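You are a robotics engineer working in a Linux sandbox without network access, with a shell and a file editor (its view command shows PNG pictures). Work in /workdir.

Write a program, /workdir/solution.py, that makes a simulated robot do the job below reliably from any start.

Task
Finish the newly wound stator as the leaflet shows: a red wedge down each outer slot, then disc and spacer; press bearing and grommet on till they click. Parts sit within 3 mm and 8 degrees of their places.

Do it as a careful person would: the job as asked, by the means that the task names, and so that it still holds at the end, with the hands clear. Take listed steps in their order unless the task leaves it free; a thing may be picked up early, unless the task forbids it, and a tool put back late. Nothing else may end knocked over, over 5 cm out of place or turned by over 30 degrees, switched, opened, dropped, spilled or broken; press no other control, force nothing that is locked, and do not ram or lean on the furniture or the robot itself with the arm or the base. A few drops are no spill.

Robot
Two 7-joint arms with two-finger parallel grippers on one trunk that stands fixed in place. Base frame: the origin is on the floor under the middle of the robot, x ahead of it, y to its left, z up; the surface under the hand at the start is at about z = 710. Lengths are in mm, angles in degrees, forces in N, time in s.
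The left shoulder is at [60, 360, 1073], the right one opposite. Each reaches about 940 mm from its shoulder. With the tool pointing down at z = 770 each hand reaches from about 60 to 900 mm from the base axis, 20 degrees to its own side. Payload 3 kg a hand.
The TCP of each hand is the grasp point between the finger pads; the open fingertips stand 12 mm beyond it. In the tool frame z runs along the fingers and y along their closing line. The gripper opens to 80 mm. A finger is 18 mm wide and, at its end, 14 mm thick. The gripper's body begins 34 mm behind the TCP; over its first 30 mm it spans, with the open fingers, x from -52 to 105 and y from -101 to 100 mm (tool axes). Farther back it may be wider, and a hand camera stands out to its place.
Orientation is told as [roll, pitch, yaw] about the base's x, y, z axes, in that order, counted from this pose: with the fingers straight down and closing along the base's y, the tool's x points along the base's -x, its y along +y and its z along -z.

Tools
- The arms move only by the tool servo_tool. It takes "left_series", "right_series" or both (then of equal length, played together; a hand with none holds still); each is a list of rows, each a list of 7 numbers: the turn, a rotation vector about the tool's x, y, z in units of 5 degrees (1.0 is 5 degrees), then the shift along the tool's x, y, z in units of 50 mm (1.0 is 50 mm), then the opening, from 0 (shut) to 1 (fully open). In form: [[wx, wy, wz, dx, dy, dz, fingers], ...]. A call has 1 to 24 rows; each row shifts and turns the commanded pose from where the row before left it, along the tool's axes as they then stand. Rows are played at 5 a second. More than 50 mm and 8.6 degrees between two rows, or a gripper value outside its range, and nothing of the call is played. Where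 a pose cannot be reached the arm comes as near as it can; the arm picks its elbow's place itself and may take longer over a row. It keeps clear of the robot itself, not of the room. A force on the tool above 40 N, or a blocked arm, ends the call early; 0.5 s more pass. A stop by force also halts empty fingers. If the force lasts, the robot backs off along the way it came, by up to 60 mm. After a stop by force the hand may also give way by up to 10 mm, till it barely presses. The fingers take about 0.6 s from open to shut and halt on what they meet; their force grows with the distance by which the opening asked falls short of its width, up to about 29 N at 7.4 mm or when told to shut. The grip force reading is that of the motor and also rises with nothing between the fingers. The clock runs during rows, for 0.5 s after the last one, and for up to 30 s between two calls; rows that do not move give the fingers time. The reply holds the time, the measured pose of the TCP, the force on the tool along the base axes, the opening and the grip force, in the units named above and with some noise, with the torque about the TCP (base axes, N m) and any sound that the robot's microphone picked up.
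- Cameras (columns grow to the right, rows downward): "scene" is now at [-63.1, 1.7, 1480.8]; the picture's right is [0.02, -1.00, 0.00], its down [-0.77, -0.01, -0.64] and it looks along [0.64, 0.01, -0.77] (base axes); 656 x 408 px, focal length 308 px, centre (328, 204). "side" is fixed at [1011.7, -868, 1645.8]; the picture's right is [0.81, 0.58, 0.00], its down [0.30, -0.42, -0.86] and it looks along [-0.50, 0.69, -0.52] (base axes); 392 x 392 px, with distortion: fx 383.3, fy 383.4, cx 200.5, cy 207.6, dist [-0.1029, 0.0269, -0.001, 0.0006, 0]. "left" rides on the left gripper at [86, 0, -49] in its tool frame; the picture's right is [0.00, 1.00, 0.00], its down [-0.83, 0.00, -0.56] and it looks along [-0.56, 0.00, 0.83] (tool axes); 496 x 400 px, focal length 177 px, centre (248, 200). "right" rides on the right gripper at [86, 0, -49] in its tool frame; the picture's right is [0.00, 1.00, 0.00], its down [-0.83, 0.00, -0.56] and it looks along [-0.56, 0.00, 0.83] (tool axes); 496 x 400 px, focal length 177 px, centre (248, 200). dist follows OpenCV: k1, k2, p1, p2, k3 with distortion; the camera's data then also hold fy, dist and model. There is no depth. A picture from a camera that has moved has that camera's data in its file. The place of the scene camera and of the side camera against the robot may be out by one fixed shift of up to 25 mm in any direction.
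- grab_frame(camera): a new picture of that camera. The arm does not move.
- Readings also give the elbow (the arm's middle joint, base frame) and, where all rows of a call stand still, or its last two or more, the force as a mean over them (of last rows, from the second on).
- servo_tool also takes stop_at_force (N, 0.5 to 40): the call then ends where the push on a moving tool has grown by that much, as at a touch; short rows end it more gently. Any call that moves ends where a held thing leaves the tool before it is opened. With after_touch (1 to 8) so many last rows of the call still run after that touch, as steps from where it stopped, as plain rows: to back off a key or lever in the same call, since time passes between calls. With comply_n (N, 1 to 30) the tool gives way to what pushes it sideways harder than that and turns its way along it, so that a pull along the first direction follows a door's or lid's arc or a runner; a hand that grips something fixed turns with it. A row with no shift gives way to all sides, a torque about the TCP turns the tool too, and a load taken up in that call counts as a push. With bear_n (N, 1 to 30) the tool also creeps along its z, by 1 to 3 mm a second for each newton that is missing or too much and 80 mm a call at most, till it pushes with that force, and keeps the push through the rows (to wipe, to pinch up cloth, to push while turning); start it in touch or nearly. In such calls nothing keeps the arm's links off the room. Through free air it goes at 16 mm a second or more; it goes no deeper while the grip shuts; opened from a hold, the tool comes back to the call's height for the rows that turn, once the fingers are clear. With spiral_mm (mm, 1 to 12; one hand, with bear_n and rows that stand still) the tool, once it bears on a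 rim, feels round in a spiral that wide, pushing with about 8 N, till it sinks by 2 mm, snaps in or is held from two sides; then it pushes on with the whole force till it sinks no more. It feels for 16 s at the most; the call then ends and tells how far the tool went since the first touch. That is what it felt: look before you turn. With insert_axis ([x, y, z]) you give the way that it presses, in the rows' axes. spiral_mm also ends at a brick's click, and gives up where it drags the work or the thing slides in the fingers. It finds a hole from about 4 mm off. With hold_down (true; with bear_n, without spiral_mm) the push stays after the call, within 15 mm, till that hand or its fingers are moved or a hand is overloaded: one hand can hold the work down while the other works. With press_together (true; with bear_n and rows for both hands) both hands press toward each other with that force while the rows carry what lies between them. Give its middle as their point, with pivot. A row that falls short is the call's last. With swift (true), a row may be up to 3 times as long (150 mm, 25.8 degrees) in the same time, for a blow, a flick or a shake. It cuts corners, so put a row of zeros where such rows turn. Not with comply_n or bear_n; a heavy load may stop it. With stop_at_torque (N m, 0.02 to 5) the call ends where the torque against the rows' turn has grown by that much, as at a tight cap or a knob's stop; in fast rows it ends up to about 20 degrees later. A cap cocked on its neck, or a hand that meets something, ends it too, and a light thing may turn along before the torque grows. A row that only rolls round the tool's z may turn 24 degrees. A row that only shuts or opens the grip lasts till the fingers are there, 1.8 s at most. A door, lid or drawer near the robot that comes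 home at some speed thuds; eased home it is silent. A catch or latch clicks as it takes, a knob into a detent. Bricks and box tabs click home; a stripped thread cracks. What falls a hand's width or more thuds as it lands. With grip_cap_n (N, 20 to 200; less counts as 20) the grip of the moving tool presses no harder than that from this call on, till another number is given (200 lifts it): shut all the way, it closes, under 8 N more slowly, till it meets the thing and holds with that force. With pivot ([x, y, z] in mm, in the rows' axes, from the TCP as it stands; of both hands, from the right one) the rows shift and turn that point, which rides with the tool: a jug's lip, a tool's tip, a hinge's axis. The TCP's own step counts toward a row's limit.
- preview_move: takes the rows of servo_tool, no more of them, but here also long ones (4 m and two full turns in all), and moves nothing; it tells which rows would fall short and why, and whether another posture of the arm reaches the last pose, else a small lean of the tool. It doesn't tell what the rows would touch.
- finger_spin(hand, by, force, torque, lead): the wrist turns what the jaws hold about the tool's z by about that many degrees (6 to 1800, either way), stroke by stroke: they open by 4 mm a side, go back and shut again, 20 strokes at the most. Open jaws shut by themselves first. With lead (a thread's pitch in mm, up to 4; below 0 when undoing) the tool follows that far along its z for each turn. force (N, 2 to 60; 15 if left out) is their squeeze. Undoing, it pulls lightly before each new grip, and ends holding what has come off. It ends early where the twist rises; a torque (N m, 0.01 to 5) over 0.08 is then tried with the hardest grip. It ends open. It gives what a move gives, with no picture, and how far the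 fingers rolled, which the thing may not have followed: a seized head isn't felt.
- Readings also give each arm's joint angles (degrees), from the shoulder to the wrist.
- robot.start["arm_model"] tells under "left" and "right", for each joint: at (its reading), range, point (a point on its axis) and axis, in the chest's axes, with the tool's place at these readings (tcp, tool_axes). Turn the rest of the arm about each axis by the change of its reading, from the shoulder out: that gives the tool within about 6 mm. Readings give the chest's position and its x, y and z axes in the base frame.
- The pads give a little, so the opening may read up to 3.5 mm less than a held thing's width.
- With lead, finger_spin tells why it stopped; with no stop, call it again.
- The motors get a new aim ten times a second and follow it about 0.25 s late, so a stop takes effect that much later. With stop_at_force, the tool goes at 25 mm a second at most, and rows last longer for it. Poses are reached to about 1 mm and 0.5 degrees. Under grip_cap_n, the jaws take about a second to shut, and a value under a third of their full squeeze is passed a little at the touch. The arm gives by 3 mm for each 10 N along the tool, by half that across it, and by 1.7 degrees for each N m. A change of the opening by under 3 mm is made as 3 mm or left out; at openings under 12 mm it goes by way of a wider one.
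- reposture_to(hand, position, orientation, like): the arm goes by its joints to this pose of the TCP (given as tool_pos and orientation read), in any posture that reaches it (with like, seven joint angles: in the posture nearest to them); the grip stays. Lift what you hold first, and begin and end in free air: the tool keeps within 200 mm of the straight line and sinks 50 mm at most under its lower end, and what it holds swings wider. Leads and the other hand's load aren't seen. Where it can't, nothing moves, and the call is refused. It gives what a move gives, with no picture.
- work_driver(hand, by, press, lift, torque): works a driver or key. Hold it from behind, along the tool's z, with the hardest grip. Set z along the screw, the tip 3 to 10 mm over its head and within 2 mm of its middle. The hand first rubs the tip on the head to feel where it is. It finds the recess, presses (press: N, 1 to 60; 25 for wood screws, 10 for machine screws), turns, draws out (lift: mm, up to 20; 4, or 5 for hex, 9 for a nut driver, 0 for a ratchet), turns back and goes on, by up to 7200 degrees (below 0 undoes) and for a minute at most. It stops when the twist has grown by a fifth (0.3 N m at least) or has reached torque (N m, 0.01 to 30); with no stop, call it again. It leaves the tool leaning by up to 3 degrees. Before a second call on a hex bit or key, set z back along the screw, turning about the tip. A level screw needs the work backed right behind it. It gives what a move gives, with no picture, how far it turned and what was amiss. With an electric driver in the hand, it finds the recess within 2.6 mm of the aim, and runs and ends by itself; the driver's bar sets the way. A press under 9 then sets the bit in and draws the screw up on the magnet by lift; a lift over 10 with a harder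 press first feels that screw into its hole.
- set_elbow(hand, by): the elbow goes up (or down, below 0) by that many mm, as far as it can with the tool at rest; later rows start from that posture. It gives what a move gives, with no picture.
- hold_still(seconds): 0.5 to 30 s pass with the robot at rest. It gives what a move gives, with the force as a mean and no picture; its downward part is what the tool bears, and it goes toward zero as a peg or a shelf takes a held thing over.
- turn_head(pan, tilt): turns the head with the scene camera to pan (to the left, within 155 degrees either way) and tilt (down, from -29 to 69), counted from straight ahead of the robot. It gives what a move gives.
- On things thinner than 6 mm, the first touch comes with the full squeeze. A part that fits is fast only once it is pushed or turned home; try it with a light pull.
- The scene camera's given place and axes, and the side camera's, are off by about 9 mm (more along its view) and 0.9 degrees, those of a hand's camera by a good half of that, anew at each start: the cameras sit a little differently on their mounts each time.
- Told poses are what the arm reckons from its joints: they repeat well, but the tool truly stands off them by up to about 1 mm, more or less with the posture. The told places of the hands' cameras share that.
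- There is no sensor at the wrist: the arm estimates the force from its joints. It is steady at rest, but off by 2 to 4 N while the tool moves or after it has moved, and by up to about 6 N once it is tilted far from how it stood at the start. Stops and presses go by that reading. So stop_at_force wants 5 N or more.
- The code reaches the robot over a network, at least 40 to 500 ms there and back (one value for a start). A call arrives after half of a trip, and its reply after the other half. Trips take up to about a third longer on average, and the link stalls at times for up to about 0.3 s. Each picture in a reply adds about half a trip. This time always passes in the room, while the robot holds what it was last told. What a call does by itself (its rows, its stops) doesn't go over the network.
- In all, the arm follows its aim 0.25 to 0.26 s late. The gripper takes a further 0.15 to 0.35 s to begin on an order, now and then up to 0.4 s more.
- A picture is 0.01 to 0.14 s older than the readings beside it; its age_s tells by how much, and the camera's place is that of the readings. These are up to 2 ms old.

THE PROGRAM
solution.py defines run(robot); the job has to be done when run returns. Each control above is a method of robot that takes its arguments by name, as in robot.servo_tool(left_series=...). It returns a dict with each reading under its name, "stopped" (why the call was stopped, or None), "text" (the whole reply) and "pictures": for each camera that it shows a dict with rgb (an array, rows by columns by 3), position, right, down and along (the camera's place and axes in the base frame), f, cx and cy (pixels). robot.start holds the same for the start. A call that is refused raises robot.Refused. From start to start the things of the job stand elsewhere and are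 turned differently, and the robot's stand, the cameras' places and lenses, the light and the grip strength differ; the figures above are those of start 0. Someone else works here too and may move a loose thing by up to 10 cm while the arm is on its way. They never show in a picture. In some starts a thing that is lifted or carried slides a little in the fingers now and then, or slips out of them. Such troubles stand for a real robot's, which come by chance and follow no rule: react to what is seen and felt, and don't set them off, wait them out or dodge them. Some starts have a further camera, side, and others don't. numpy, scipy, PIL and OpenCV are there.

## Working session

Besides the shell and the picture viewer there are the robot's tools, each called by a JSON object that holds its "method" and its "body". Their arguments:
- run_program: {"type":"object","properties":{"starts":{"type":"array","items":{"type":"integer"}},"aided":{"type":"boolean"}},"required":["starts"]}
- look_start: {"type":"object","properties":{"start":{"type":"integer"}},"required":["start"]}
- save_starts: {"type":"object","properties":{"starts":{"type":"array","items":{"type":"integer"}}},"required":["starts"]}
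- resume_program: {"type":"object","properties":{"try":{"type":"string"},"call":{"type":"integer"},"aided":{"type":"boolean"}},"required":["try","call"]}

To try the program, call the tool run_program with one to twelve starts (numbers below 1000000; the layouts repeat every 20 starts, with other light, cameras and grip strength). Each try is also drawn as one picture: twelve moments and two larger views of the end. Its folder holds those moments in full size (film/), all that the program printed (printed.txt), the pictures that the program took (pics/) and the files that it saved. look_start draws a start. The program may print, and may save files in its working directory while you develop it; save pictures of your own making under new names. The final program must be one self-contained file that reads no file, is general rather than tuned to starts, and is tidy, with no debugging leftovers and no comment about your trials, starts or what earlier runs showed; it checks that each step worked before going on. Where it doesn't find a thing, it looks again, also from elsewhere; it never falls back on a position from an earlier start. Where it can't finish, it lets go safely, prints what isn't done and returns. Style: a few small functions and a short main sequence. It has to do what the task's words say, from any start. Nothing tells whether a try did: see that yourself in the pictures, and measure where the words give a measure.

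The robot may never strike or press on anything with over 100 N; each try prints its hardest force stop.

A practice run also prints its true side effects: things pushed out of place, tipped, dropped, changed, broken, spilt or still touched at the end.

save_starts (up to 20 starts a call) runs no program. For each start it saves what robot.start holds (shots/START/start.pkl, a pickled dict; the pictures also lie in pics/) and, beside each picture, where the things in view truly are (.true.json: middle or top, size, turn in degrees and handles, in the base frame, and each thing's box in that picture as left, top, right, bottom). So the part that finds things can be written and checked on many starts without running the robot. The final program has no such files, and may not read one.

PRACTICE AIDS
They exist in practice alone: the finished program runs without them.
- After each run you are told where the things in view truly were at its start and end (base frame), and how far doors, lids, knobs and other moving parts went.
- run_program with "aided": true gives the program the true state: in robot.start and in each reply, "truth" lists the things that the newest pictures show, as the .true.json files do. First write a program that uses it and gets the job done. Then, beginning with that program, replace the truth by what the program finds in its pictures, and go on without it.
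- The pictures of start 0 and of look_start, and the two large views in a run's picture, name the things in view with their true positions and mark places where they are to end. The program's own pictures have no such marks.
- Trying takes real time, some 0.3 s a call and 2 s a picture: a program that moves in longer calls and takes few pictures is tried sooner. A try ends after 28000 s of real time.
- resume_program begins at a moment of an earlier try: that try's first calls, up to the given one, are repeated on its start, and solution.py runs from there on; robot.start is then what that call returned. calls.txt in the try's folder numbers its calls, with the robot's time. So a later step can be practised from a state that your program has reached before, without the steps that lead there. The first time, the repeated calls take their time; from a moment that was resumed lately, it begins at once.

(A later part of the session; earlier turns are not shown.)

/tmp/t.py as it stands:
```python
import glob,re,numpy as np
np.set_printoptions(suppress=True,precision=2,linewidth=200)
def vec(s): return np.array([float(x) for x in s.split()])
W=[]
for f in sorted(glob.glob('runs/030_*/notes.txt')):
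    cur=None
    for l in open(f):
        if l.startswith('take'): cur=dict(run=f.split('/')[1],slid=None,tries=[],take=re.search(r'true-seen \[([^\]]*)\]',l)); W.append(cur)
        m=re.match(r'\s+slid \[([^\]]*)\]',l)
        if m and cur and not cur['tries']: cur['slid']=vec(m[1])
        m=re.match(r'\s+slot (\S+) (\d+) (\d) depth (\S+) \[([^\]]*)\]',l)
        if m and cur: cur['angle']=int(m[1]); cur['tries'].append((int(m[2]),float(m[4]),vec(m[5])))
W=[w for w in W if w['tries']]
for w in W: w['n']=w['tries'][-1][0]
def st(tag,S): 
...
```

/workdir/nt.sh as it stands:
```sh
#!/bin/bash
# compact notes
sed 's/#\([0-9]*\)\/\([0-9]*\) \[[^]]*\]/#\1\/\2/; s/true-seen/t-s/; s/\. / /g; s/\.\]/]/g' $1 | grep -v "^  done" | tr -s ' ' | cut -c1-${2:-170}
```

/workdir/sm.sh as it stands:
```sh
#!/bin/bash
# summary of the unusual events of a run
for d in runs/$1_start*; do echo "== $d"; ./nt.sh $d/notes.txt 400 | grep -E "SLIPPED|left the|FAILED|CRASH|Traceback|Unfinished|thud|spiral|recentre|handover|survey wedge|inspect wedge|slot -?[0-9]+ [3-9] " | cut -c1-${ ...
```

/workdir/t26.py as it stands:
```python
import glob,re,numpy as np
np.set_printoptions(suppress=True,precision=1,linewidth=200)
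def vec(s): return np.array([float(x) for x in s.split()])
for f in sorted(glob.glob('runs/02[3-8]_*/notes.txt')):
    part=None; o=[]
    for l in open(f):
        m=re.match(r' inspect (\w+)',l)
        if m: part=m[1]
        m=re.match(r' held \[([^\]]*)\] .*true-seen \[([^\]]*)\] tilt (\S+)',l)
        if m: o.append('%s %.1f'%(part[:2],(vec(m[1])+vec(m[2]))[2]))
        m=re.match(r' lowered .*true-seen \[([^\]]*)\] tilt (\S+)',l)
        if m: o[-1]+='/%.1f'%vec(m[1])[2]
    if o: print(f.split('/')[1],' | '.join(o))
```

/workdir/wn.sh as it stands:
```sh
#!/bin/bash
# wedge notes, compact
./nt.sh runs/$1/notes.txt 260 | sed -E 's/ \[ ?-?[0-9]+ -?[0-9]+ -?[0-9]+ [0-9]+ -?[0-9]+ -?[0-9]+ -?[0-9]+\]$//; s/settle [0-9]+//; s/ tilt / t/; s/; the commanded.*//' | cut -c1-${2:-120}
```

{"method": "run_program", "body": {"starts": [117,119,133,120,121,122,123,124,125,126,128,129], "aided": true}}

```text
start 117: the program ran to its end; ended at 624 s after 428 calls; force stops 0; side effects: none; picture: runs/030_start117/film.png
truly, at the start (base frame, mm): long red wedge middle [510.0, -134.0, 735.0], turned -93.0 degrees; long red wedge middle [508.0, -166.0, 735.0], turned -93.0 degrees; long red wedge middle [507.0, -198.0, 735.0], turned -93.0 degrees; long red wedge middle [513.0, 184.0, 735.0], turned -90.0 degrees; long red wedge middle [505.0, -230.0, 735.0], turned -93.0 degrees; long red wedge middle [513.0, 152.0, 735.0], turned -90.0 degrees; long red wedge middle [503.0, -262.0, 735.0], turned -93.0 degrees; long red wedge middle [513.0, 120.0, 735.0], turned -90.0 degrees; long red wedge middle [501.0, -294.0, 735.0], turned -93.0 degrees; green insulating disc middle [597.0, 245.0, 731.0], turned -90.0 degrees; brass spacer middle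 [565.0, 155.0, 723.0], turned -112.0 degrees; orange sealed bearing middle [554.0, -165.0, 723.0], turned 132.0 degrees; black grommet middle [615.0, -167.0, 725.0], turned -41.0 degrees; wedge and disc board middle [565.0, 200.0, 720.0], turned -90.0 degrees; newly wound stator middle [565.0, 0.0, 781.0], turned -90.0 degrees; wedging block middle [565.0, 0.0, 730.0], turned -90.0 degrees
truly, at the end (base frame, mm): long red wedge middle [549.0, 60.0, 767.0], turned -75.0 degrees; long red wedge middle [625.0, -16.0, 767.0], turned -15.0 degrees; long red wedge middle [522.0, 44.0, 767.0], turned -45.0 degrees; long red wedge middle [609.0, -44.0, 767.0], turned -45.0 degrees; long red wedge middle [506.0, 16.0, 767.0], turned -15.0 degrees; long red wedge middle [581.0, -60.0, 767.0], turned -75.0 degrees; long red wedge middle [581.0, 60.0, 767.0], turned -106.0 degrees; long red wedge middle [505.0, -16.0, 767.0], turned -165.0 degrees; long red wedge middle [609.0, 43.0, 767.0], turned -135.0 degrees; long red wedge middle [522.0, -44.0, 767.0], turned -135.0 degrees; long red wedge middle [625.0, 16.0, 767.0], turned -168.0 degrees; long red wedge middle [549.0, -60.0, 767.0], turned -105.0 degrees; green insulating disc middle [565.0, 0.0, 773.0], turned -90.0 degrees; brass spacer middle [565.0, 0.0, 783.0], turned -77.0 degrees; orange sealed bearing middle [565.0, 0.0, 794.0], turned 102.0 degrees; black grommet middle [565.0, 0.0, 835.0], turned -36.0 degrees
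The stator is finished.

start 119: the program ran to its end; ended at 727 s after 500 calls; force stops 0; side effects: none; picture: runs/030_start119/film.png
truly, at the start (base frame, mm): long red wedge middle [500.0, -119.0, 735.0], turned -86.0 degrees; long red wedge middle [505.0, 244.0, 735.0], turned -91.0 degrees; long red wedge middle [502.0, -151.0, 735.0], turned -86.0 degrees; long red wedge middle [504.0, 212.0, 735.0], turned -91.0 degrees; long red wedge middle [503.0, 180.0, 735.0], turned -91.0 degrees; long red wedge middle [502.0, 148.0, 735.0], turned -91.0 degrees; long red wedge middle [502.0, 116.0, 735.0], turned -91.0 degrees; green insulating disc middle [589.0, 239.0, 731.0], turned -91.0 degrees; brass spacer middle [586.0, 144.0, 723.0], turned -91.0 degrees; orange sealed bearing middle [641.0, -202.0, 722.0], turned 161.0 degrees; black grommet middle [596.0, -100.0, 725.0], turned 2.0 degrees; wedge and bearing board middle [557.0, -195.0, 720.0], turned -86.0 degrees; newly wound stator middle [565.0, 0.0, 781.0], turned -90.0 degrees; wedging block middle [565.0, 0.0, 730.0], turned -90.0 degrees; wedge and disc board middle [556.0, 195.0, 720.0], turned -91.0 degrees; stator leaflet middle [756.0, 52.0, 844.0], turned -90.0 degrees
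truly, at the end (base frame, mm): long red wedge middle [550.0, 60.0, 767.0], turned -76.0 degrees; long red wedge middle [625.0, -17.0, 767.0], turned -16.0 degrees; long red wedge middle [522.0, 45.0, 767.0], turned -45.0 degrees; long red wedge middle [608.0, -44.0, 767.0], turned -48.0 degrees; long red wedge middle [506.0, 17.0, 767.0], turned -17.0 degrees; long red wedge middle [580.0, -60.0, 767.0], turned -76.0 degrees; long red wedge middle [582.0, 60.0, 767.0], turned -105.0 degrees; long red wedge middle [505.0, -15.0, 767.0], turned -165.0 degrees; long red wedge middle [609.0, 43.0, 767.0], turned -136.0 degrees; long red wedge middle [625.0, 16.0, 767.0], turned -166.0 degrees; long red wedge middle [549.0, -59.0, 767.0], turned -106.0 degrees; green insulating disc middle [565.0, 0.0, 773.0], turned -91.0 degrees; brass spacer middle [565.0, 0.0, 783.0], turned -124.0 degrees; orange sealed bearing middle [565.0, 0.0, 794.0], turned 159.0 degrees; black grommet middle [565.0, 0.0, 835.0], turned -69.0 degrees; copper wire middle [680.0, 483.0, 718.0]
truly, parts that move: red side cutters handle turns from 0 (shut) to 38 (open) degrees: -0 at the start, -0 to -0 on the way, -0 at the end
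The stator is finished.

start 133: the program ran to its end; ended at 694 s after 446 calls; force stops 0; side effects: none; picture: runs/030_start133/film.png
truly, at the start (base frame, mm): long red wedge middle [463.0, -170.0, 735.0], turned -90.0 degrees; long red wedge middle [463.0, -202.0, 735.0], turned -90.0 degrees; long red wedge middle [463.0, -234.0, 735.0], turned -90.0 degrees; long red wedge middle [463.0, 134.0, 735.0], turned -90.0 degrees; long red wedge middle [463.0, -266.0, 735.0], turned -90.0 degrees; long red wedge middle [463.0, 102.0, 735.0], turned -90.0 degrees; long red wedge middle [463.0, -298.0, 735.0], turned -90.0 degrees; long red wedge middle [463.0, 70.0, 735.0], turned -90.0 degrees; long red wedge middle [463.0, -330.0, 735.0], turned -90.0 degrees; green insulating disc middle [547.0, 195.0, 731.0], turned -90.0 degrees; brass spacer middle [517.0, 70.0, 723.0], turned 133.0 degrees; orange sealed bearing middle [514.0, -274.0, 723.0], turned -13.0 degrees; black grommet middle [585.0, -313.0, 725.0], turned -117.0 degrees; wedge and bearing board middle [515.0, -250.0, 720.0], turned -90.0 degrees; newly wound stator middle [515.0, -50.0, 781.0], turned -90.0 degrees; stator leaflet middle [706.0, 2.0, 844.0], turned -90.0 degrees
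truly, at the end (base frame, mm): long red wedge middle [499.0, 9.0, 767.0], turned -75.0 degrees; long red wedge middle [575.0, -65.0, 767.0], turned -14.0 degrees; long red wedge middle [471.0, -7.0, 767.0], turned -45.0 degrees; long red wedge middle [559.0, -93.0, 767.0], turned -45.0 degrees; long red wedge middle [455.0, -35.0, 767.0], turned -15.0 degrees; long red wedge middle [532.0, -110.0, 767.0], turned -74.0 degrees; long red wedge middle [531.0, 10.0, 767.0], turned -106.0 degrees; long red wedge middle [455.0, -66.0, 767.0], turned -165.0 degrees; long red wedge middle [558.0, -6.0, 767.0], turned -135.0 degrees; long red wedge middle [472.0, -94.0, 767.0], turned -133.0 degrees; long red wedge middle [575.0, -33.0, 767.0], turned -165.0 degrees; long red wedge middle [499.0, -110.0, 767.0], turned -104.0 degrees; green insulating disc middle [515.0, -50.0, 773.0], turned -88.0 degrees; brass spacer middle [515.0, -50.0, 783.0], turned -177.0 degrees; orange sealed bearing middle [515.0, -50.0, 794.0], turned -13.0 degrees; black grommet middle [515.0, -50.0, 835.0], turned -115.0 degrees
truly, parts that move: red side cutters handle turns from 0 (shut) to 38 (open) degrees: -0 at the start, -0 to -0 on the way, -0 at the end
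The stator is finished.

start 120: the program ran to its end; ended at 657 s after 451 calls; force stops 0; side effects: none; picture: runs/030_start120/film.png
truly, at the start (base frame, mm): long red wedge middle [513.0, -170.0, 735.0], turned -90.0 degrees; long red wedge middle [513.0, -202.0, 735.0], turned -90.0 degrees; long red wedge middle [513.0, 102.0, 735.0], turned -90.0 degrees; long red wedge middle [513.0, 70.0, 735.0], turned -90.0 degrees; green insulating disc middle [597.0, 195.0, 731.0], turned -90.0 degrees; brass spacer middle [620.0, 77.0, 723.0], turned 47.0 degrees; orange sealed bearing middle [614.0, -247.0, 723.0], turned -34.0 degrees; black grommet middle [553.0, -209.0, 725.0], turned 100.0 degrees; wedge and disc board middle [565.0, 150.0, 720.0], turned -90.0 degrees; stator leaflet middle [756.0, 2.0, 844.0], turned -90.0 degrees; wedge and bearing board middle [565.0, -250.0, 720.0], turned -90.0 degrees; newly wound stator middle [565.0, -50.0, 781.0], turned -90.0 degrees; wedging block middle [565.0, -50.0, 730.0], turned -90.0 degrees; copper wire middle [680.0, 433.0, 718.0]
truly, at the end (base frame, mm): long red wedge middle [550.0, 10.0, 767.0], turned -78.0 degrees; long red wedge middle [625.0, -67.0, 767.0], turned -15.0 degrees; long red wedge middle [522.0, -6.0, 767.0], turned -46.0 degrees; long red wedge middle [609.0, -95.0, 767.0], turned -46.0 degrees; long red wedge middle [506.0, -34.0, 767.0], turned -15.0 degrees; long red wedge middle [581.0, -110.0, 767.0], turned -76.0 degrees; long red wedge middle [582.0, 9.0, 767.0], turned -105.0 degrees; long red wedge middle [506.0, -65.0, 767.0], turned -165.0 degrees; long red wedge middle [609.0, -7.0, 767.0], turned -134.0 degrees; long red wedge middle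 [521.0, -93.0, 767.0], turned -136.0 degrees; long red wedge middle [625.0, -35.0, 767.0], turned -165.0 degrees; long red wedge middle [549.0, -110.0, 767.0], turned -105.0 degrees; green insulating disc middle [565.0, -50.0, 773.0], turned -89.0 degrees; brass spacer middle [565.0, -50.0, 783.0], turned 30.0 degrees; orange sealed bearing middle [565.0, -50.0, 794.0], turned -35.0 degrees; black grommet middle [565.0, -50.0, 835.0], turned 72.0 degrees
The stator is finished.

start 121: the program ran to its end; ended at 907 s after 557 calls; force stops 0; side effects: none; picture: runs/030_start121/film.png
truly, at the start (base frame, mm): long red wedge middle [456.0, -18.0, 735.0], turned -92.0 degrees; long red wedge middle [455.0, -50.0, 735.0], turned -92.0 degrees; long red wedge middle [463.0, 252.0, 735.0], turned -90.0 degrees; long red wedge middle [463.0, 220.0, 735.0], turned -90.0 degrees; green insulating disc middle [547.0, 345.0, 731.0], turned -90.0 degrees; brass spacer middle [541.0, 226.0, 723.0], turned -179.0 degrees; orange sealed bearing middle [511.0, -209.0, 721.0], turned 121.0 degrees; black grommet middle [597.0, -90.0, 721.0], turned -69.0 degrees; wedge and disc board middle [515.0, 300.0, 720.0], turned -90.0 degrees; newly wound stator middle [515.0, 100.0, 781.0], turned -90.0 degrees; stator leaflet middle [706.0, 152.0, 844.0], turned -90.0 degrees; wedging block middle [515.0, 100.0, 730.0], turned -90.0 degrees; copper wire middle [630.0, 583.0, 718.0]; wedge and bearing board middle [505.0, -100.0, 720.0], turned -92.0 degrees
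truly, at the end (base frame, mm): long red wedge middle [499.0, 159.0, 767.0], turned -75.0 degrees; long red wedge middle [575.0, 84.0, 767.0], turned -14.0 degrees; long red wedge middle [472.0, 144.0, 767.0], turned -45.0 degrees; long red wedge middle [559.0, 56.0, 767.0], turned -45.0 degrees; long red wedge middle [456.0, 116.0, 767.0], turned -15.0 degrees; long red wedge middle [532.0, 40.0, 767.0], turned -75.0 degrees; long red wedge middle [531.0, 160.0, 767.0], turned -106.0 degrees; long red wedge middle [456.0, 84.0, 767.0], turned -165.0 degrees; long red wedge middle [559.0, 144.0, 767.0], turned -135.0 degrees; long red wedge middle [472.0, 56.0, 767.0], turned -137.0 degrees; long red wedge middle [575.0, 116.0, 767.0], turned -166.0 degrees; long red wedge middle [500.0, 40.0, 767.0], turned -107.0 degrees; green insulating disc middle [515.0, 100.0, 773.0], turned -90.0 degrees; brass spacer middle [515.0, 100.0, 783.0], turned 152.0 degrees; orange sealed bearing middle [515.0, 100.0, 794.0], turned 29.0 degrees; black grommet middle [515.0, 100.0, 835.0], turned -76.0 degrees
The stator is finished.

start 122: the program ran to its end; ended at 699 s after 455 calls; force stops 0; side effects: none; picture: runs/030_start122/film.png
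truly, at the start (base frame, mm): long red wedge middle [508.0, -111.0, 735.0], turned -89.0 degrees; long red wedge middle [508.0, -143.0, 735.0], turned -89.0 degrees; long red wedge middle [509.0, -175.0, 735.0], turned -89.0 degrees; long red wedge middle [510.0, -207.0, 735.0], turned -89.0 degrees; long red wedge middle [511.0, -239.0, 735.0], turned -89.0 degrees; long red wedge middle [513.0, 120.0, 735.0], turned -90.0 degrees; long red wedge middle [511.0, -271.0, 735.0], turned -89.0 degrees; green insulating disc middle [597.0, 245.0, 731.0], turned -90.0 degrees; brass spacer middle [581.0, 154.0, 723.0], turned 45.0 degrees; orange sealed bearing middle [623.0, -157.0, 723.0], turned -79.0 degrees; black grommet middle [606.0, -264.0, 725.0], turned -143.0 degrees; wedge and bearing board middle [562.0, -190.0, 720.0], turned -89.0 degrees; wedge and disc board middle [565.0, 200.0, 720.0], turned -90.0 degrees; newly wound stator middle [565.0, 0.0, 781.0], turned -90.0 degrees; stator leaflet middle [756.0, 52.0, 844.0], turned -90.0 degrees; wedging block middle [565.0, 0.0, 730.0], turned -90.0 degrees
truly, at the end (base frame, mm): long red wedge middle [549.0, 60.0, 767.0], turned -75.0 degrees; long red wedge middle [625.0, -16.0, 767.0], turned -15.0 degrees; long red wedge middle [521.0, 44.0, 767.0], turned -45.0 degrees; long red wedge middle [609.0, -43.0, 767.0], turned -45.0 degrees; long red wedge middle [506.0, 16.0, 767.0], turned -15.0 degrees; long red wedge middle [582.0, -60.0, 767.0], turned -75.0 degrees; long red wedge middle [581.0, 60.0, 767.0], turned -104.0 degrees; long red wedge middle [506.0, -16.0, 767.0], turned -166.0 degrees; long red wedge middle [609.0, 44.0, 767.0], turned -135.0 degrees; long red wedge middle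 [522.0, -44.0, 767.0], turned -135.0 degrees; long red wedge middle [625.0, 16.0, 767.0], turned -165.0 degrees; long red wedge middle [550.0, -59.0, 767.0], turned -105.0 degrees; green insulating disc middle [565.0, 0.0, 773.0], turned -88.0 degrees; brass spacer middle [565.0, 0.0, 783.0], turned 15.0 degrees; orange sealed bearing middle [565.0, 0.0, 794.0], turned -69.0 degrees; black grommet middle [565.0, 0.0, 835.0], turned -144.0 degrees
truly, parts that move: red side cutters handle turns from 0 (shut) to 38 (open) degrees: -0 at the start, -0 to -0 on the way, -0 at the end
The stator is finished.

start 123: the program ran to its end; ended at 896 s after 529 calls; force stops 0; side effects: none; picture: runs/030_start123/film.png
truly, at the start (base frame, mm): long red wedge middle [463.0, -20.0, 735.0], turned -90.0 degrees; long red wedge middle [463.0, -52.0, 735.0], turned -90.0 degrees; long red wedge middle [457.0, 283.0, 735.0], turned -88.0 degrees; long red wedge middle [458.0, 251.0, 735.0], turned -88.0 degrees; long red wedge middle [459.0, 219.0, 735.0], turned -88.0 degrees; long red wedge middle [463.0, -180.0, 735.0], turned -90.0 degrees; green insulating disc middle [539.0, 347.0, 731.0], turned -88.0 degrees; brass spacer middle [537.0, 229.0, 723.0], turned -3.0 degrees; orange sealed bearing middle [423.0, -192.0, 720.0], turned -174.0 degrees; black grommet middle [423.0, -135.0, 721.0], turned -76.0 degrees; wedge and bearing board middle [515.0, -100.0, 720.0], turned -90.0 degrees; newly wound stator middle [515.0, 100.0, 781.0], turned -90.0 degrees; wedge and disc board middle [509.0, 301.0, 720.0], turned -88.0 degrees; stator leaflet middle [706.0, 152.0, 844.0], turned -90.0 degrees; wedging block middle [515.0, 100.0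, 730.0], turned -90.0 degrees; copper wire middle [630.0, 583.0, 718.0]
truly, at the end (base frame, mm): long red wedge middle [472.0, 144.0, 767.0], turned -46.0 degrees; long red wedge middle [574.0, 83.0, 767.0], turned -16.0 degrees; long red wedge middle [455.0, 116.0, 767.0], turned -17.0 degrees; long red wedge middle [558.0, 56.0, 767.0], turned -45.0 degrees; long red wedge middle [499.0, 160.0, 767.0], turned 106.0 degrees; long red wedge middle [530.0, 40.0, 767.0], turned -76.0 degrees; long red wedge middle [532.0, 159.0, 767.0], turned -106.0 degrees; long red wedge middle [455.0, 85.0, 767.0], turned -166.0 degrees; long red wedge middle [559.0, 143.0, 767.0], turned -136.0 degrees; long red wedge middle [471.0, 57.0, 767.0], turned -135.0 degrees; long red wedge middle [575.0, 115.0, 767.0], turned -166.0 degrees; long red wedge middle [498.0, 41.0, 767.0], turned -104.0 degrees; green insulating disc middle [515.0, 100.0, 773.0], turned -89.0 degrees; brass spacer middle [515.0, 100.0, 783.0], turned 56.0 degrees; orange sealed bearing middle [515.0, 100.0, 794.0], turned -173.0 degrees; black grommet middle [515.0, 100.0, 835.0], turned -76.0 degrees
truly, parts that move: red side cutters handle turns from 0 (shut) to 38 (open) degrees: -0 at the start, -0 to -0 on the way, -0 at the end
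The stator is finished.

start 124: the program ran to its end; ended at 721 s after 428 calls; force stops 0; side effects: none; picture: runs/030_start124/film.png
truly, at the start (base frame, mm): long red wedge middle [456.0, -137.0, 735.0], turned -90.0 degrees; long red wedge middle [463.0, 248.0, 735.0], turned -90.0 degrees; long red wedge middle [457.0, -169.0, 735.0], turned -90.0 degrees; long red wedge middle [463.0, 216.0, 735.0], turned -90.0 degrees; long red wedge middle [457.0, -200.0, 735.0], turned -90.0 degrees; long red wedge middle [463.0, 184.0, 735.0], turned -90.0 degrees; long red wedge middle [463.0, 152.0, 735.0], turned -90.0 degrees; long red wedge middle [463.0, 120.0, 735.0], turned -90.0 degrees; green insulating disc middle [547.0, 245.0, 731.0], turned -90.0 degrees; brass spacer middle [500.0, 106.0, 723.0], turned 25.0 degrees; orange sealed bearing middle [524.0, -199.0, 723.0], turned 122.0 degrees; black grommet middle [546.0, -121.0, 725.0], turned 148.0 degrees; stator leaflet middle [706.0, 52.0, 844.0], turned -90.0 degrees; wedge and disc board middle [515.0, 200.0, 720.0], turned -90.0 degrees; newly wound stator middle [515.0, 0.0, 781.0], turned -90.0 degrees; wedge and bearing board middle [509.0, -216.0, 720.0], turned -90.0 degrees
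truly, at the end (base frame, mm): long red wedge middle [499.0, 60.0, 767.0], turned -75.0 degrees; long red wedge middle [575.0, -16.0, 767.0], turned -15.0 degrees; long red wedge middle [472.0, 43.0, 767.0], turned -46.0 degrees; long red wedge middle [559.0, -44.0, 767.0], turned -44.0 degrees; long red wedge middle [456.0, 16.0, 767.0], turned -13.0 degrees; long red wedge middle [531.0, -60.0, 767.0], turned -75.0 degrees; long red wedge middle [531.0, 60.0, 767.0], turned -105.0 degrees; long red wedge middle [455.0, -16.0, 767.0], turned -166.0 degrees; long red wedge middle [559.0, 44.0, 767.0], turned -135.0 degrees; long red wedge middle [472.0, -44.0, 767.0], turned -136.0 degrees; long red wedge middle [575.0, 16.0, 767.0], turned -164.0 degrees; long red wedge middle [499.0, -60.0, 767.0], turned -105.0 degrees; green insulating disc middle [515.0, 0.0, 773.0], turned -90.0 degrees; brass spacer middle [515.0, 0.0, 783.0], turned 78.0 degrees; orange sealed bearing middle [515.0, 0.0, 794.0], turned 122.0 degrees; black grommet middle [515.0, 0.0, 835.0], turned 172.0 degrees
The stator is finished.

start 125: the program ran to its end; ended at 598 s after 410 calls; force stops 0; side effects: none; picture: runs/030_start125/film.png
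truly, at the start (base frame, mm): long red wedge middle [463.0, -20.0, 735.0], turned -90.0 degrees; long red wedge middle [463.0, -52.0, 735.0], turned -90.0 degrees; long red wedge middle [459.0, 285.0, 735.0], turned -87.0 degrees; long red wedge middle [461.0, 253.0, 735.0], turned -87.0 degrees; long red wedge middle [462.0, 221.0, 735.0], turned -87.0 degrees; long red wedge middle [463.0, -180.0, 735.0], turned -90.0 degrees; green insulating disc middle [540.0, 349.0, 731.0], turned -87.0 degrees; brass spacer middle [570.0, 234.0, 723.0], turned -77.0 degrees; orange sealed bearing middle [558.0, -11.0, 723.0], turned -140.0 degrees; black grommet middle [518.0, -99.0, 725.0], turned -127.0 degrees; wedge and bearing board middle [515.0, -100.0, 720.0], turned -90.0 degrees; newly wound stator middle [515.0, 100.0, 781.0], turned -90.0 degrees; wedge and disc board middle [510.0, 303.0, 720.0], turned -87.0 degrees; stator leaflet middle [706.0, 152.0, 844.0], turned -90.0 degrees; wedging block middle [515.0, 100.0, 730.0], turned -90.0 degrees; copper wire middle [630.0, 583.0, 718.0]
truly, at the end (base frame, mm): long red wedge middle [499.0, 160.0, 767.0], turned -76.0 degrees; long red wedge middle [575.0, 84.0, 767.0], turned -15.0 degrees; long red wedge middle [471.0, 144.0, 767.0], turned -45.0 degrees; long red wedge middle [559.0, 56.0, 767.0], turned -45.0 degrees; long red wedge middle [456.0, 116.0, 767.0], turned -15.0 degrees; long red wedge middle [531.0, 40.0, 767.0], turned -76.0 degrees; long red wedge middle [532.0, 159.0, 767.0], turned -104.0 degrees; long red wedge middle [455.0, 84.0, 767.0], turned -168.0 degrees; long red wedge middle [559.0, 143.0, 767.0], turned -135.0 degrees; long red wedge middle [471.0, 56.0, 767.0], turned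 -135.0 degrees; long red wedge middle [575.0, 115.0, 767.0], turned -165.0 degrees; long red wedge middle [499.0, 40.0, 767.0], turned -105.0 degrees; green insulating disc middle [515.0, 100.0, 773.0], turned -87.0 degrees; brass spacer middle [515.0, 100.0, 783.0], turned -96.0 degrees; orange sealed bearing middle [515.0, 100.0, 794.0], turned -120.0 degrees; black grommet middle [515.0, 100.0, 835.0], turned -126.0 degrees
The stator is finished.

start 126: the program ran to its end; ended at 862 s after 519 calls; force stops 0; side effects: none; picture: runs/030_start126/film.png
truly, at the start (base frame, mm): long red wedge middle [513.0, -170.0, 735.0], turned -90.0 degrees; long red wedge middle [513.0, -202.0, 735.0], turned -90.0 degrees; long red wedge middle [513.0, -234.0, 735.0], turned -90.0 degrees; long red wedge middle [513.0, -266.0, 735.0], turned -90.0 degrees; long red wedge middle [513.0, 102.0, 735.0], turned -90.0 degrees; long red wedge middle [513.0, -298.0, 735.0], turned -90.0 degrees; long red wedge middle [513.0, 70.0, 735.0], turned -90.0 degrees; green insulating disc middle [597.0, 195.0, 731.0], turned -90.0 degrees; brass spacer middle [563.0, 97.0, 723.0], turned 82.0 degrees; orange sealed bearing middle [569.0, -217.0, 723.0], turned -131.0 degrees; black grommet middle [680.0, -257.0, 717.0], turned 45.0 degrees; wedge and bearing board middle [565.0, -250.0, 720.0], turned -90.0 degrees; stator leaflet middle [756.0, 2.0, 844.0], turned -90.0 degrees; wedge and disc board middle [565.0, 150.0, 720.0], turned -90.0 degrees; newly wound stator middle [565.0, -50.0, 781.0], turned -90.0 degrees; wedging block middle [565.0, -50.0, 730.0], turned -90.0 degrees
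truly, at the end (base frame, mm): long red wedge middle [549.0, 9.0, 767.0], turned -75.0 degrees; long red wedge middle [521.0, -6.0, 767.0], turned -45.0 degrees; long red wedge middle [609.0, -93.0, 767.0], turned -45.0 degrees; long red wedge middle [505.0, -34.0, 767.0], turned -15.0 degrees; long red wedge middle [581.0, -110.0, 767.0], turned -74.0 degrees; long red wedge middle [581.0, 10.0, 767.0], turned -105.0 degrees; long red wedge middle [506.0, -66.0, 767.0], turned -165.0 degrees; long red wedge middle [609.0, -7.0, 767.0], turned -135.0 degrees; long red wedge middle [521.0, -94.0, 767.0], turned -135.0 degrees; long red wedge middle [625.0, -34.0, 767.0], turned -167.0 degrees; long red wedge middle [549.0, -110.0, 767.0], turned -105.0 degrees; green insulating disc middle [565.0, -50.0, 773.0], turned -91.0 degrees; brass spacer middle [565.0, -50.0, 783.0], turned 118.0 degrees; orange sealed bearing middle [565.0, -50.0, 794.0], turned -105.0 degrees; black grommet middle [565.0, -50.0, 835.0], turned 70.0 degrees; copper wire middle [680.0, 433.0, 718.0]
The stator is finished.

start 128: the program ran to its end; ended at 665 s after 466 calls; force stops 0; side effects: none; picture: runs/030_start128/film.png
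truly, at the start (base frame, mm): long red wedge middle [463.0, 330.0, 735.0], turned -90.0 degrees; long red wedge middle [454.0, -59.0, 735.0], turned -89.0 degrees; long red wedge middle [454.0, -91.0, 735.0], turned -89.0 degrees; long red wedge middle [455.0, -123.0, 735.0], turned -89.0 degrees; long red wedge middle [463.0, 234.0, 735.0], turned -90.0 degrees; long red wedge middle [463.0, 202.0, 735.0], turned -90.0 degrees; long red wedge middle [463.0, 170.0, 735.0], turned -90.0 degrees; green insulating disc middle [547.0, 295.0, 731.0], turned -90.0 degrees; brass spacer middle [577.0, 188.0, 723.0], turned -29.0 degrees; orange sealed bearing middle [516.0, -147.0, 723.0], turned -152.0 degrees; black grommet middle [605.0, -222.0, 717.0], turned 148.0 degrees; wedge and bearing board middle [507.0, -138.0, 720.0], turned -89.0 degrees; stator leaflet middle [706.0, 102.0, 844.0], turned -90.0 degrees; newly wound stator middle [515.0, 50.0, 781.0], turned -90.0 degrees; wedge and disc board middle [515.0, 250.0, 720.0], turned -90.0 degrees; wedging block middle [515.0, 50.0, 730.0], turned -90.0 degrees
truly, at the end (base frame, mm): long red wedge middle [498.0, 109.0, 767.0], turned -73.0 degrees; long red wedge middle [575.0, 36.0, 767.0], turned -15.0 degrees; long red wedge middle [471.0, 93.0, 767.0], turned -44.0 degrees; long red wedge middle [560.0, 8.0, 767.0], turned -47.0 degrees; long red wedge middle [455.0, 65.0, 767.0], turned -14.0 degrees; long red wedge middle [533.0, -9.0, 767.0], turned -74.0 degrees; long red wedge middle [530.0, 110.0, 767.0], turned -104.0 degrees; long red wedge middle [456.0, 33.0, 767.0], turned -164.0 degrees; long red wedge middle [558.0, 95.0, 767.0], turned -134.0 degrees; long red wedge middle [473.0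, 6.0, 767.0], turned -135.0 degrees; long red wedge middle [574.0, 67.0, 767.0], turned -163.0 degrees; long red wedge middle [501.0, -10.0, 767.0], turned -104.0 degrees; green insulating disc middle [515.0, 50.0, 773.0], turned -89.0 degrees; brass spacer middle [515.0, 50.0, 783.0], turned -44.0 degrees; orange sealed bearing middle [515.0, 50.0, 794.0], turned -153.0 degrees; black grommet middle [515.0, 50.0, 835.0], turned 147.0 degrees
truly, parts that move: red side cutters handle turns from 0 (shut) to 38 (open) degrees: -0 at the start, -0 to -0 on the way, -0 at the end
The stator is finished.

start 129: the program ran to its end; ended at 665 s after 451 calls; force stops 0; side effects: none; picture: runs/030_start129/film.png
truly, at the start (base frame, mm): long red wedge middle [463.0, -120.0, 735.0], turned -90.0 degrees; long red wedge middle [463.0, -152.0, 735.0], turned -90.0 degrees; long red wedge middle [463.0, 216.0, 735.0], turned -90.0 degrees; long red wedge middle [463.0, -184.0, 735.0], turned -90.0 degrees; long red wedge middle [463.0, 184.0, 735.0], turned -90.0 degrees; long red wedge middle [463.0, 152.0, 735.0], turned -90.0 degrees; long red wedge middle [463.0, 120.0, 735.0], turned -90.0 degrees; green insulating disc middle [547.0, 245.0, 731.0], turned -90.0 degrees; brass spacer middle [500.0, 122.0, 723.0], turned 178.0 degrees; orange sealed bearing middle [527.0, -291.0, 723.0], turned -96.0 degrees; black grommet middle [514.0, -222.0, 725.0], turned -108.0 degrees; wedge and disc board middle [515.0, 200.0, 720.0], turned -90.0 degrees; wedge and bearing board middle [515.0, -200.0, 720.0], turned -90.0 degrees; newly wound stator middle [515.0, 0.0, 781.0], turned -90.0 degrees; stator leaflet middle [706.0, 52.0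, 844.0], turned -90.0 degrees; wedging block middle [515.0, 0.0, 730.0], turned -90.0 degrees
truly, at the end (base frame, mm): long red wedge middle [499.0, 59.0, 767.0], turned -75.0 degrees; long red wedge middle [575.0, -16.0, 767.0], turned -15.0 degrees; long red wedge middle [472.0, 43.0, 767.0], turned -45.0 degrees; long red wedge middle [559.0, -44.0, 767.0], turned -44.0 degrees; long red wedge middle [456.0, 16.0, 767.0], turned -13.0 degrees; long red wedge middle [532.0, -60.0, 767.0], turned -75.0 degrees; long red wedge middle [531.0, 59.0, 767.0], turned -103.0 degrees; long red wedge middle [456.0, -16.0, 767.0], turned -165.0 degrees; long red wedge middle [559.0, 44.0, 767.0], turned -134.0 degrees; long red wedge middle [472.0, -44.0, 767.0], turned -135.0 degrees; long red wedge middle [575.0, 16.0, 767.0], turned -163.0 degrees; long red wedge middle [500.0, -60.0, 767.0], turned -104.0 degrees; green insulating disc middle [515.0, 0.0, 773.0], turned -90.0 degrees; brass spacer middle [515.0, 0.0, 783.0], turned -143.0 degrees; orange sealed bearing middle [515.0, 0.0, 794.0], turned -96.0 degrees; black grommet middle [515.0, 0.0, 835.0], turned -108.0 degrees
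truly, parts that move: red side cutters handle turns from 0 (shut) to 38 (open) degrees: -0 at the start, -0 to -0 on the way, -0 at the end
The stator is finished.
```

```bash
cd /workdir; ./sm.sh 030 120 | grep -v "^==.*XX" | awk '/^==/{h=$0;next}{if(h)print h; h=""; print}' | head -70; sed -e "s/02\[5-8\]/030/" t23.py | sed -n '1,/^def st/p' > /tmp/t.py; cat >> /tmp/t.py <<'EOF'
    n=np.array([w['n'] for w in S]); print(tag,len(S),'first %.2f'%np.mean(n==0),'hist',np.bincount(np.minimum(n,12)))
st('far',[w for w in W if abs(w['angle'])<90]); st('near',[w for w in W if abs(w['angle'])>90])
EOF
python /tmp/t.py; sed 's/02\[3-8\]/030/' t26.py | python
```

```text
== runs/030_start120
 slot -75 3 5 depth -0.7 [ 1 -0.6 0.7] [565.9 -49.6 768.4 0.2] settle 2 [ 69 48 -27 100 -20 24 85]
 slot -75 4 5 depth 8.0 [ 0.6 0.4 -8 ] [566 -50 768.5 0.2] settle 2 [ 70 49 -27 100 -20 23 86]
== runs/030_start121
 slot -45 3 5 depth -0.9 [ 0.4 -0.4 0.9] [514.6 99.4 768.5 0.2] settle 1 [ 86 47 -48 122 7 25 88]
 slot -45 4 5 depth -1.0 [ 0.2 -0.7 1 ] [514.5 99.2 768.4 0.2] settle 3 [ 86 47 -48 121 6 25 88]
 slot -45 5 5 depth -1.0 [ 0.9 -0.4 1 ] [514.9 99.6 768.6 0.2] settle 2 [ 86 47 -48 121 6 25 88]
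 slot -45 6 5 depth -1.2 [ 0.6 -0.8 1.2] [514.7 99.8 768.3 0.4] settle 1 [ 86 47 -48 121 6 26 88]
 slot -45 7 5 depth -1.1 [ 0.5 -0.1 1.1] [514.6 99.5 768.4 0.4] settle 1 [ 86 47 -47 121 6 26 88]
 slot -45 8 5 depth -1.0 [-0.5 -0.3 1 ] [514.6 99.1 768.4 0.3] settle 1 [ 85 46 -47 121 6 25 88]
 slot -45 9 5 depth 1.3 [-0.4 -0.2 -1.3] [515 99.1 768.4 0.2] settle 3 [ 85 46 -47 121 5 26 89]
== runs/030_start123
#236 ['heard: thud', 'stopped in row 8 (left hand): the held thing left the tool; the commanded pose is now the measured
SLIPPED
 survey wedge 0.28[-117 156 715] 0.04[-39 32 768] 0.02[ 22 49 771] -0.03[ 51 29 777]
 inspect wedge #309/79 t-s [ 0.5 0.8 -1.8] tilt 90 score 0.26 [-0.1 -0.1 10 ] [-0.1, -0.1, 0.0]
 inspect wedge #315/82 t-s [ 0.3 0.5 -1.2] tilt 90 score 0.28 [-0 -0.1 10 ] [0.0, -0.3, 44.8]
 inspect wedge #330/85 t-s [ 0.4 0.6 -1.4] tilt 90 score 0.27 [-0.4 -0 10 ] [0.0, 0.3, -0.2]
== runs/030_start126
 spiral #404/94 t-s [0.3 0.3 1.6] tilt 5 [ -0.1 -0.7 789.9] 33.6 
 handover #440/100 t-s [ 0.6 -2.2 0.9] tilt 90 [-0.2 0.3 0.2] 19.2 12.8 [-1.8, -1.4, 2.5]
== runs/030_start128
 spiral #453/103 t-s [-0.2 0.1 -0.1] tilt 1 [ -0.4 -0.5 828.6] 21.8 
== runs/030_start129
TRAVEL FAILED [456.6 59.8 804.1] [457 59.7 798.5] None [39.1, 30.4, 7.4, 123.0, -79.5, 25.1, 118.3]
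 spiral #403/93 t-s [-0.6 0.8 0.2] tilt 1 [ 0.4 0.1 791.3] 34.2 
== runs/030_start133
 slot -15 3 5 depth 0.1 [ 0.2 0.2 -0.1] [515.4 -49.8 768.6 0 ] settle 1 [ 78 62 -43 81 14 64 115]
 slot -15 4 5 depth 6.5 [-0.5 0.3 -6.5] [515.4 -49.6 768.4 0 ] settle 1 [ 77 62 -42 80 13 64 116]
far 72 first 0.79 hist [57  5  7  0  2  0  0  0  0  0  0  0  1]
near 71 first 0.97 hist [69  1  1]
030_start117 di -1.0/-0.2 | sp -0.6/0.2 | be -0.6/0.1 | gr -1.3/-0.3
030_start119 di 0.4/0.8 | sp 0.1/0.5 | be -0.6/0.1 | gr -1.8/0.1
030_start120 di -1.6/-0.1 | sp -1.4/-0.2 | be -1.6/-0.7 | gr -2.5/-1.8
030_start121 di -0.3/-0.2 | sp -1.2/-1.0 | be 0.7/0.4 | gr -3.1/-0.4
030_start122 di 0.9/0.5 | sp -1.7/-0.3 | be -0.5/0.2 | be -1.3/0.1 | gr 0.0/-0.5
030_start123 di 1.1/0.4 | sp -2.2/-2.0 | be -1.4/-0.2 | gr -1.8/-0.9
030_start124 di 0.4/0.5 | sp -0.6/-0.1 | be 0.1/0.1 | gr -0.9/-0.2
030_start125 di -0.4/0.1 | sp -1.9/-0.7 | be -1.4/0.7 | gr -1.0/0.1
030_start126 di -1.2/0.2 | sp 0.2/-0.3 | be -0.8/1.0 | gr -0.5/-0.4
030_start128 di -1.1/0.2 | sp -1.1/-0.4 | be -0.5/-0.0 | gr -2.3/-0.3
030_start129 di -0.4/-0.6 | sp 0.0/-0.4 | be 0.1/0.7 | gr -2.2/-0.8
030_start133 di -0.2/-0.2 | sp -1.5/-1.8 | be -1.6/-0.8 | gr -0.5/-0.7
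```

```bash
cd /workdir; ./wn.sh 030_start121 125 | sed -n '1,36p'; ./wn.sh 030_start123 150 | sed -n '/SLIPPED/,/survey disc/p' | grep -v "carried\|take" | tail -22
```

```text
right [ 77.7 6.1 -43.4 -26.5 -27 87.5] [515.1 99.5 768.1 0 0 -0.1]
left [ 84.6 -0.4 -51.9 -26.6 -26.8 87.3] [515 99.6 769.1 0 0 0.2]
take #52/20 t-s [ 1.3 0.2 -0.2] t0 1.4 rack 0.91 [ 0.2 -0.5 -0.4] 
 carried #55/21 t-s [ 0.9 0.3 -0 ] t1 face 128
 slot -15 0 5 depth 7.6 [ 0.2 0.2 -7.6] [514.9 99.2 768.8 0.2] 
take #69/23 t-s [ 2.7 0.2 -1.7] t0 1.4 rack 0.88 [ 1.7 -0.9 -0.4] 
 carried #72/24 t-s [ 3.3 0.1 -1.2] t1 face 126
 slot -45 0 5 depth -1.6 [-0.5 -0.8 1.6] [514.5 99.5 768.1 0.2] 
 carried #77/25 t-s [ 3.5 -0.2 -1.8] t0 face 124
 slot -45 1 5 depth -1.2 [ 0.5 -0.5 1.2] [514.7 99.4 768.5 0.2] 
 carried #81/26 t-s [ 4.2 0.2 -1.7] t0 face 127
 slot -45 2 5 depth -1.2 [1 0.3 1.2] [514.7 99.3 768.5 0.3] 
 carried #85/27 t-s [ 3.7 -0.2 -1 ] t1 face 127
 slot -45 3 5 depth -0.9 [ 0.4 -0.4 0.9] [514.6 99.4 768.5 0.2] 
 carried #89/28 t-s [ 2.9 -0 -1.5] t1 face 129
 slot -45 4 5 depth -1.0 [ 0.2 -0.7 1 ] [514.5 99.2 768.4 0.2] 
 carried #95/29 t-s [ 3.2 -0.1 -1.9] t1 face 125
 slot -45 5 5 depth -1.0 [ 0.9 -0.4 1 ] [514.9 99.6 768.6 0.2] 
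 carried #100/30 t-s [ 3.4 -0.4 -1.1] t1 face 128
 slot -45 6 5 depth -1.2 [ 0.6 -0.8 1.2] [514.7 99.8 768.3 0.4] 
 carried #104/31 t-s [ 4 -0 -1.8] t1 face 124
 slot -45 7 5 depth -1.1 [ 0.5 -0.1 1.1] [514.6 99.5 768.4 0.4] 
 carried #108/32 t-s [ 3.4 0.3 -1.3] t0 face 121
 slot -45 8 5 depth -1.0 [-0.5 -0.3 1 ] [514.6 99.1 768.4 0.3] 
 carried #112/33 t-s [ 3.8 0.3 -1.5] t1 face 126
 slot -45 9 5 depth 1.3 [-0.4 -0.2 -1.3] [515 99.1 768.4 0.2] 
 carried #118/34 t-s [ 3.7 0.2 -1.4] t0 face 121
 slot -45 10 5 depth -0.8 [ 0.8 -0.4 0.8] [514.6 99.5 768.6 0.3] 
 carried #124/35 t-s [ 3.7 0.2 -1.2] t1 face 127
 slot -45 11 5 depth -0.8 [-0.8 -0.2 0.8] [514.6 99.3 768.6 0.2] 
 carried #128/36 t-s [ 3.6 -0.4 -1.1] t0 face 121
 slot -45 12 5 depth 0.8 [-0.1 0.4 -0.8] [514.6 99.4 768.5 0.2] 
 carried #133/37 t-s [ 2.9 0.2 -1.1] t0 face 121
 slot -45 13 5 depth -1.1 [-0.6 0.6 1.1] [514.7 99.5 768.5 0.4] 
 carried #138/38 t-s [ 2.7 -0.1 -1.2] t1 face 124
 slot -45 14 5 depth -1.1 [-0.7 0.4 1.1] [514.8 99.5 768.3 0.3] 
SLIPPED
slots face 148 0.46 /0, 0.47 /0, 0.47 /0, 0.49 /-1, 0.46 /2, 0.44 /-2, 0.44 /4, 0.45 /2, 0.46 /-4, 0.03 0.04 -0.00
 pushed -165 0.40009138503569375
 slot 165 0 5 depth 6.5 [ 0 -0.4 -6.5] [514.6 100.4 768.9 -0.7] 
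 slot 135 0 5 depth 8.0 [-0 -0.4 -8 ] [515 100.5 768.9 -0.7] 
 survey wedge 0.28[-117 156 715] 0.04[-39 32 768] 0.02[ 22 49 771] -0.03[ 51 29 777]
 inspect wedge #309/79 t-s [ 0.5 0.8 -1.8] t90 score 0.26 [-0.1 -0.1 10 ] [-0.1, -0.1, 0.0]
 inspect wedge #315/82 t-s [ 0.3 0.5 -1.2] t90 score 0.28 [-0 -0.1 10 ] [0.0, -0.3, 44.8]
 down [-0.4 0.3 1.8] room 6 rack 0.52 [ -5.3 5.5 -15.3] rack 0.51 [-0.2 -0.5 -0 ] rack 0.42 [-0.1 -0.4 -0.2] rack 0.44 [-1.3 -1.2 -5.7] rack 0.48 [-0 
 grip 6.6 [-14 -0 10]
 laid [355.4 249.7 710.6]
 inspect wedge #330/85 t-s [ 0.4 0.6 -1.4] t90 score 0.27 [-0.4 -0 10 ] [0.0, 0.3, -0.2]
 down [0.2 0.9 2 ] room 38 
 grip 6.6 [-13.8 -0 9.9]
 slot 105 0 5 depth 8.3 [ 0.2 -0.7 -8.3] [514.3 100.5 768.1 -0.5] 
slots face 150 0.44 /-1, 0.48 /0, 0.47 /-0, 0.50 /-0, 0.46 /2, 0.41 /-2, 0.44 /4, 0.43 /-5, 0.46 /-0, 0.41 /1, 0.45 /0, 0.44 /-2,
 pushed -165 0.300091385035671
 survey disc 0.65[ 25 247 730] 0.00[ 5 33 779] 0.00[-19 101 730] 0.00[ 62 246 731]
```

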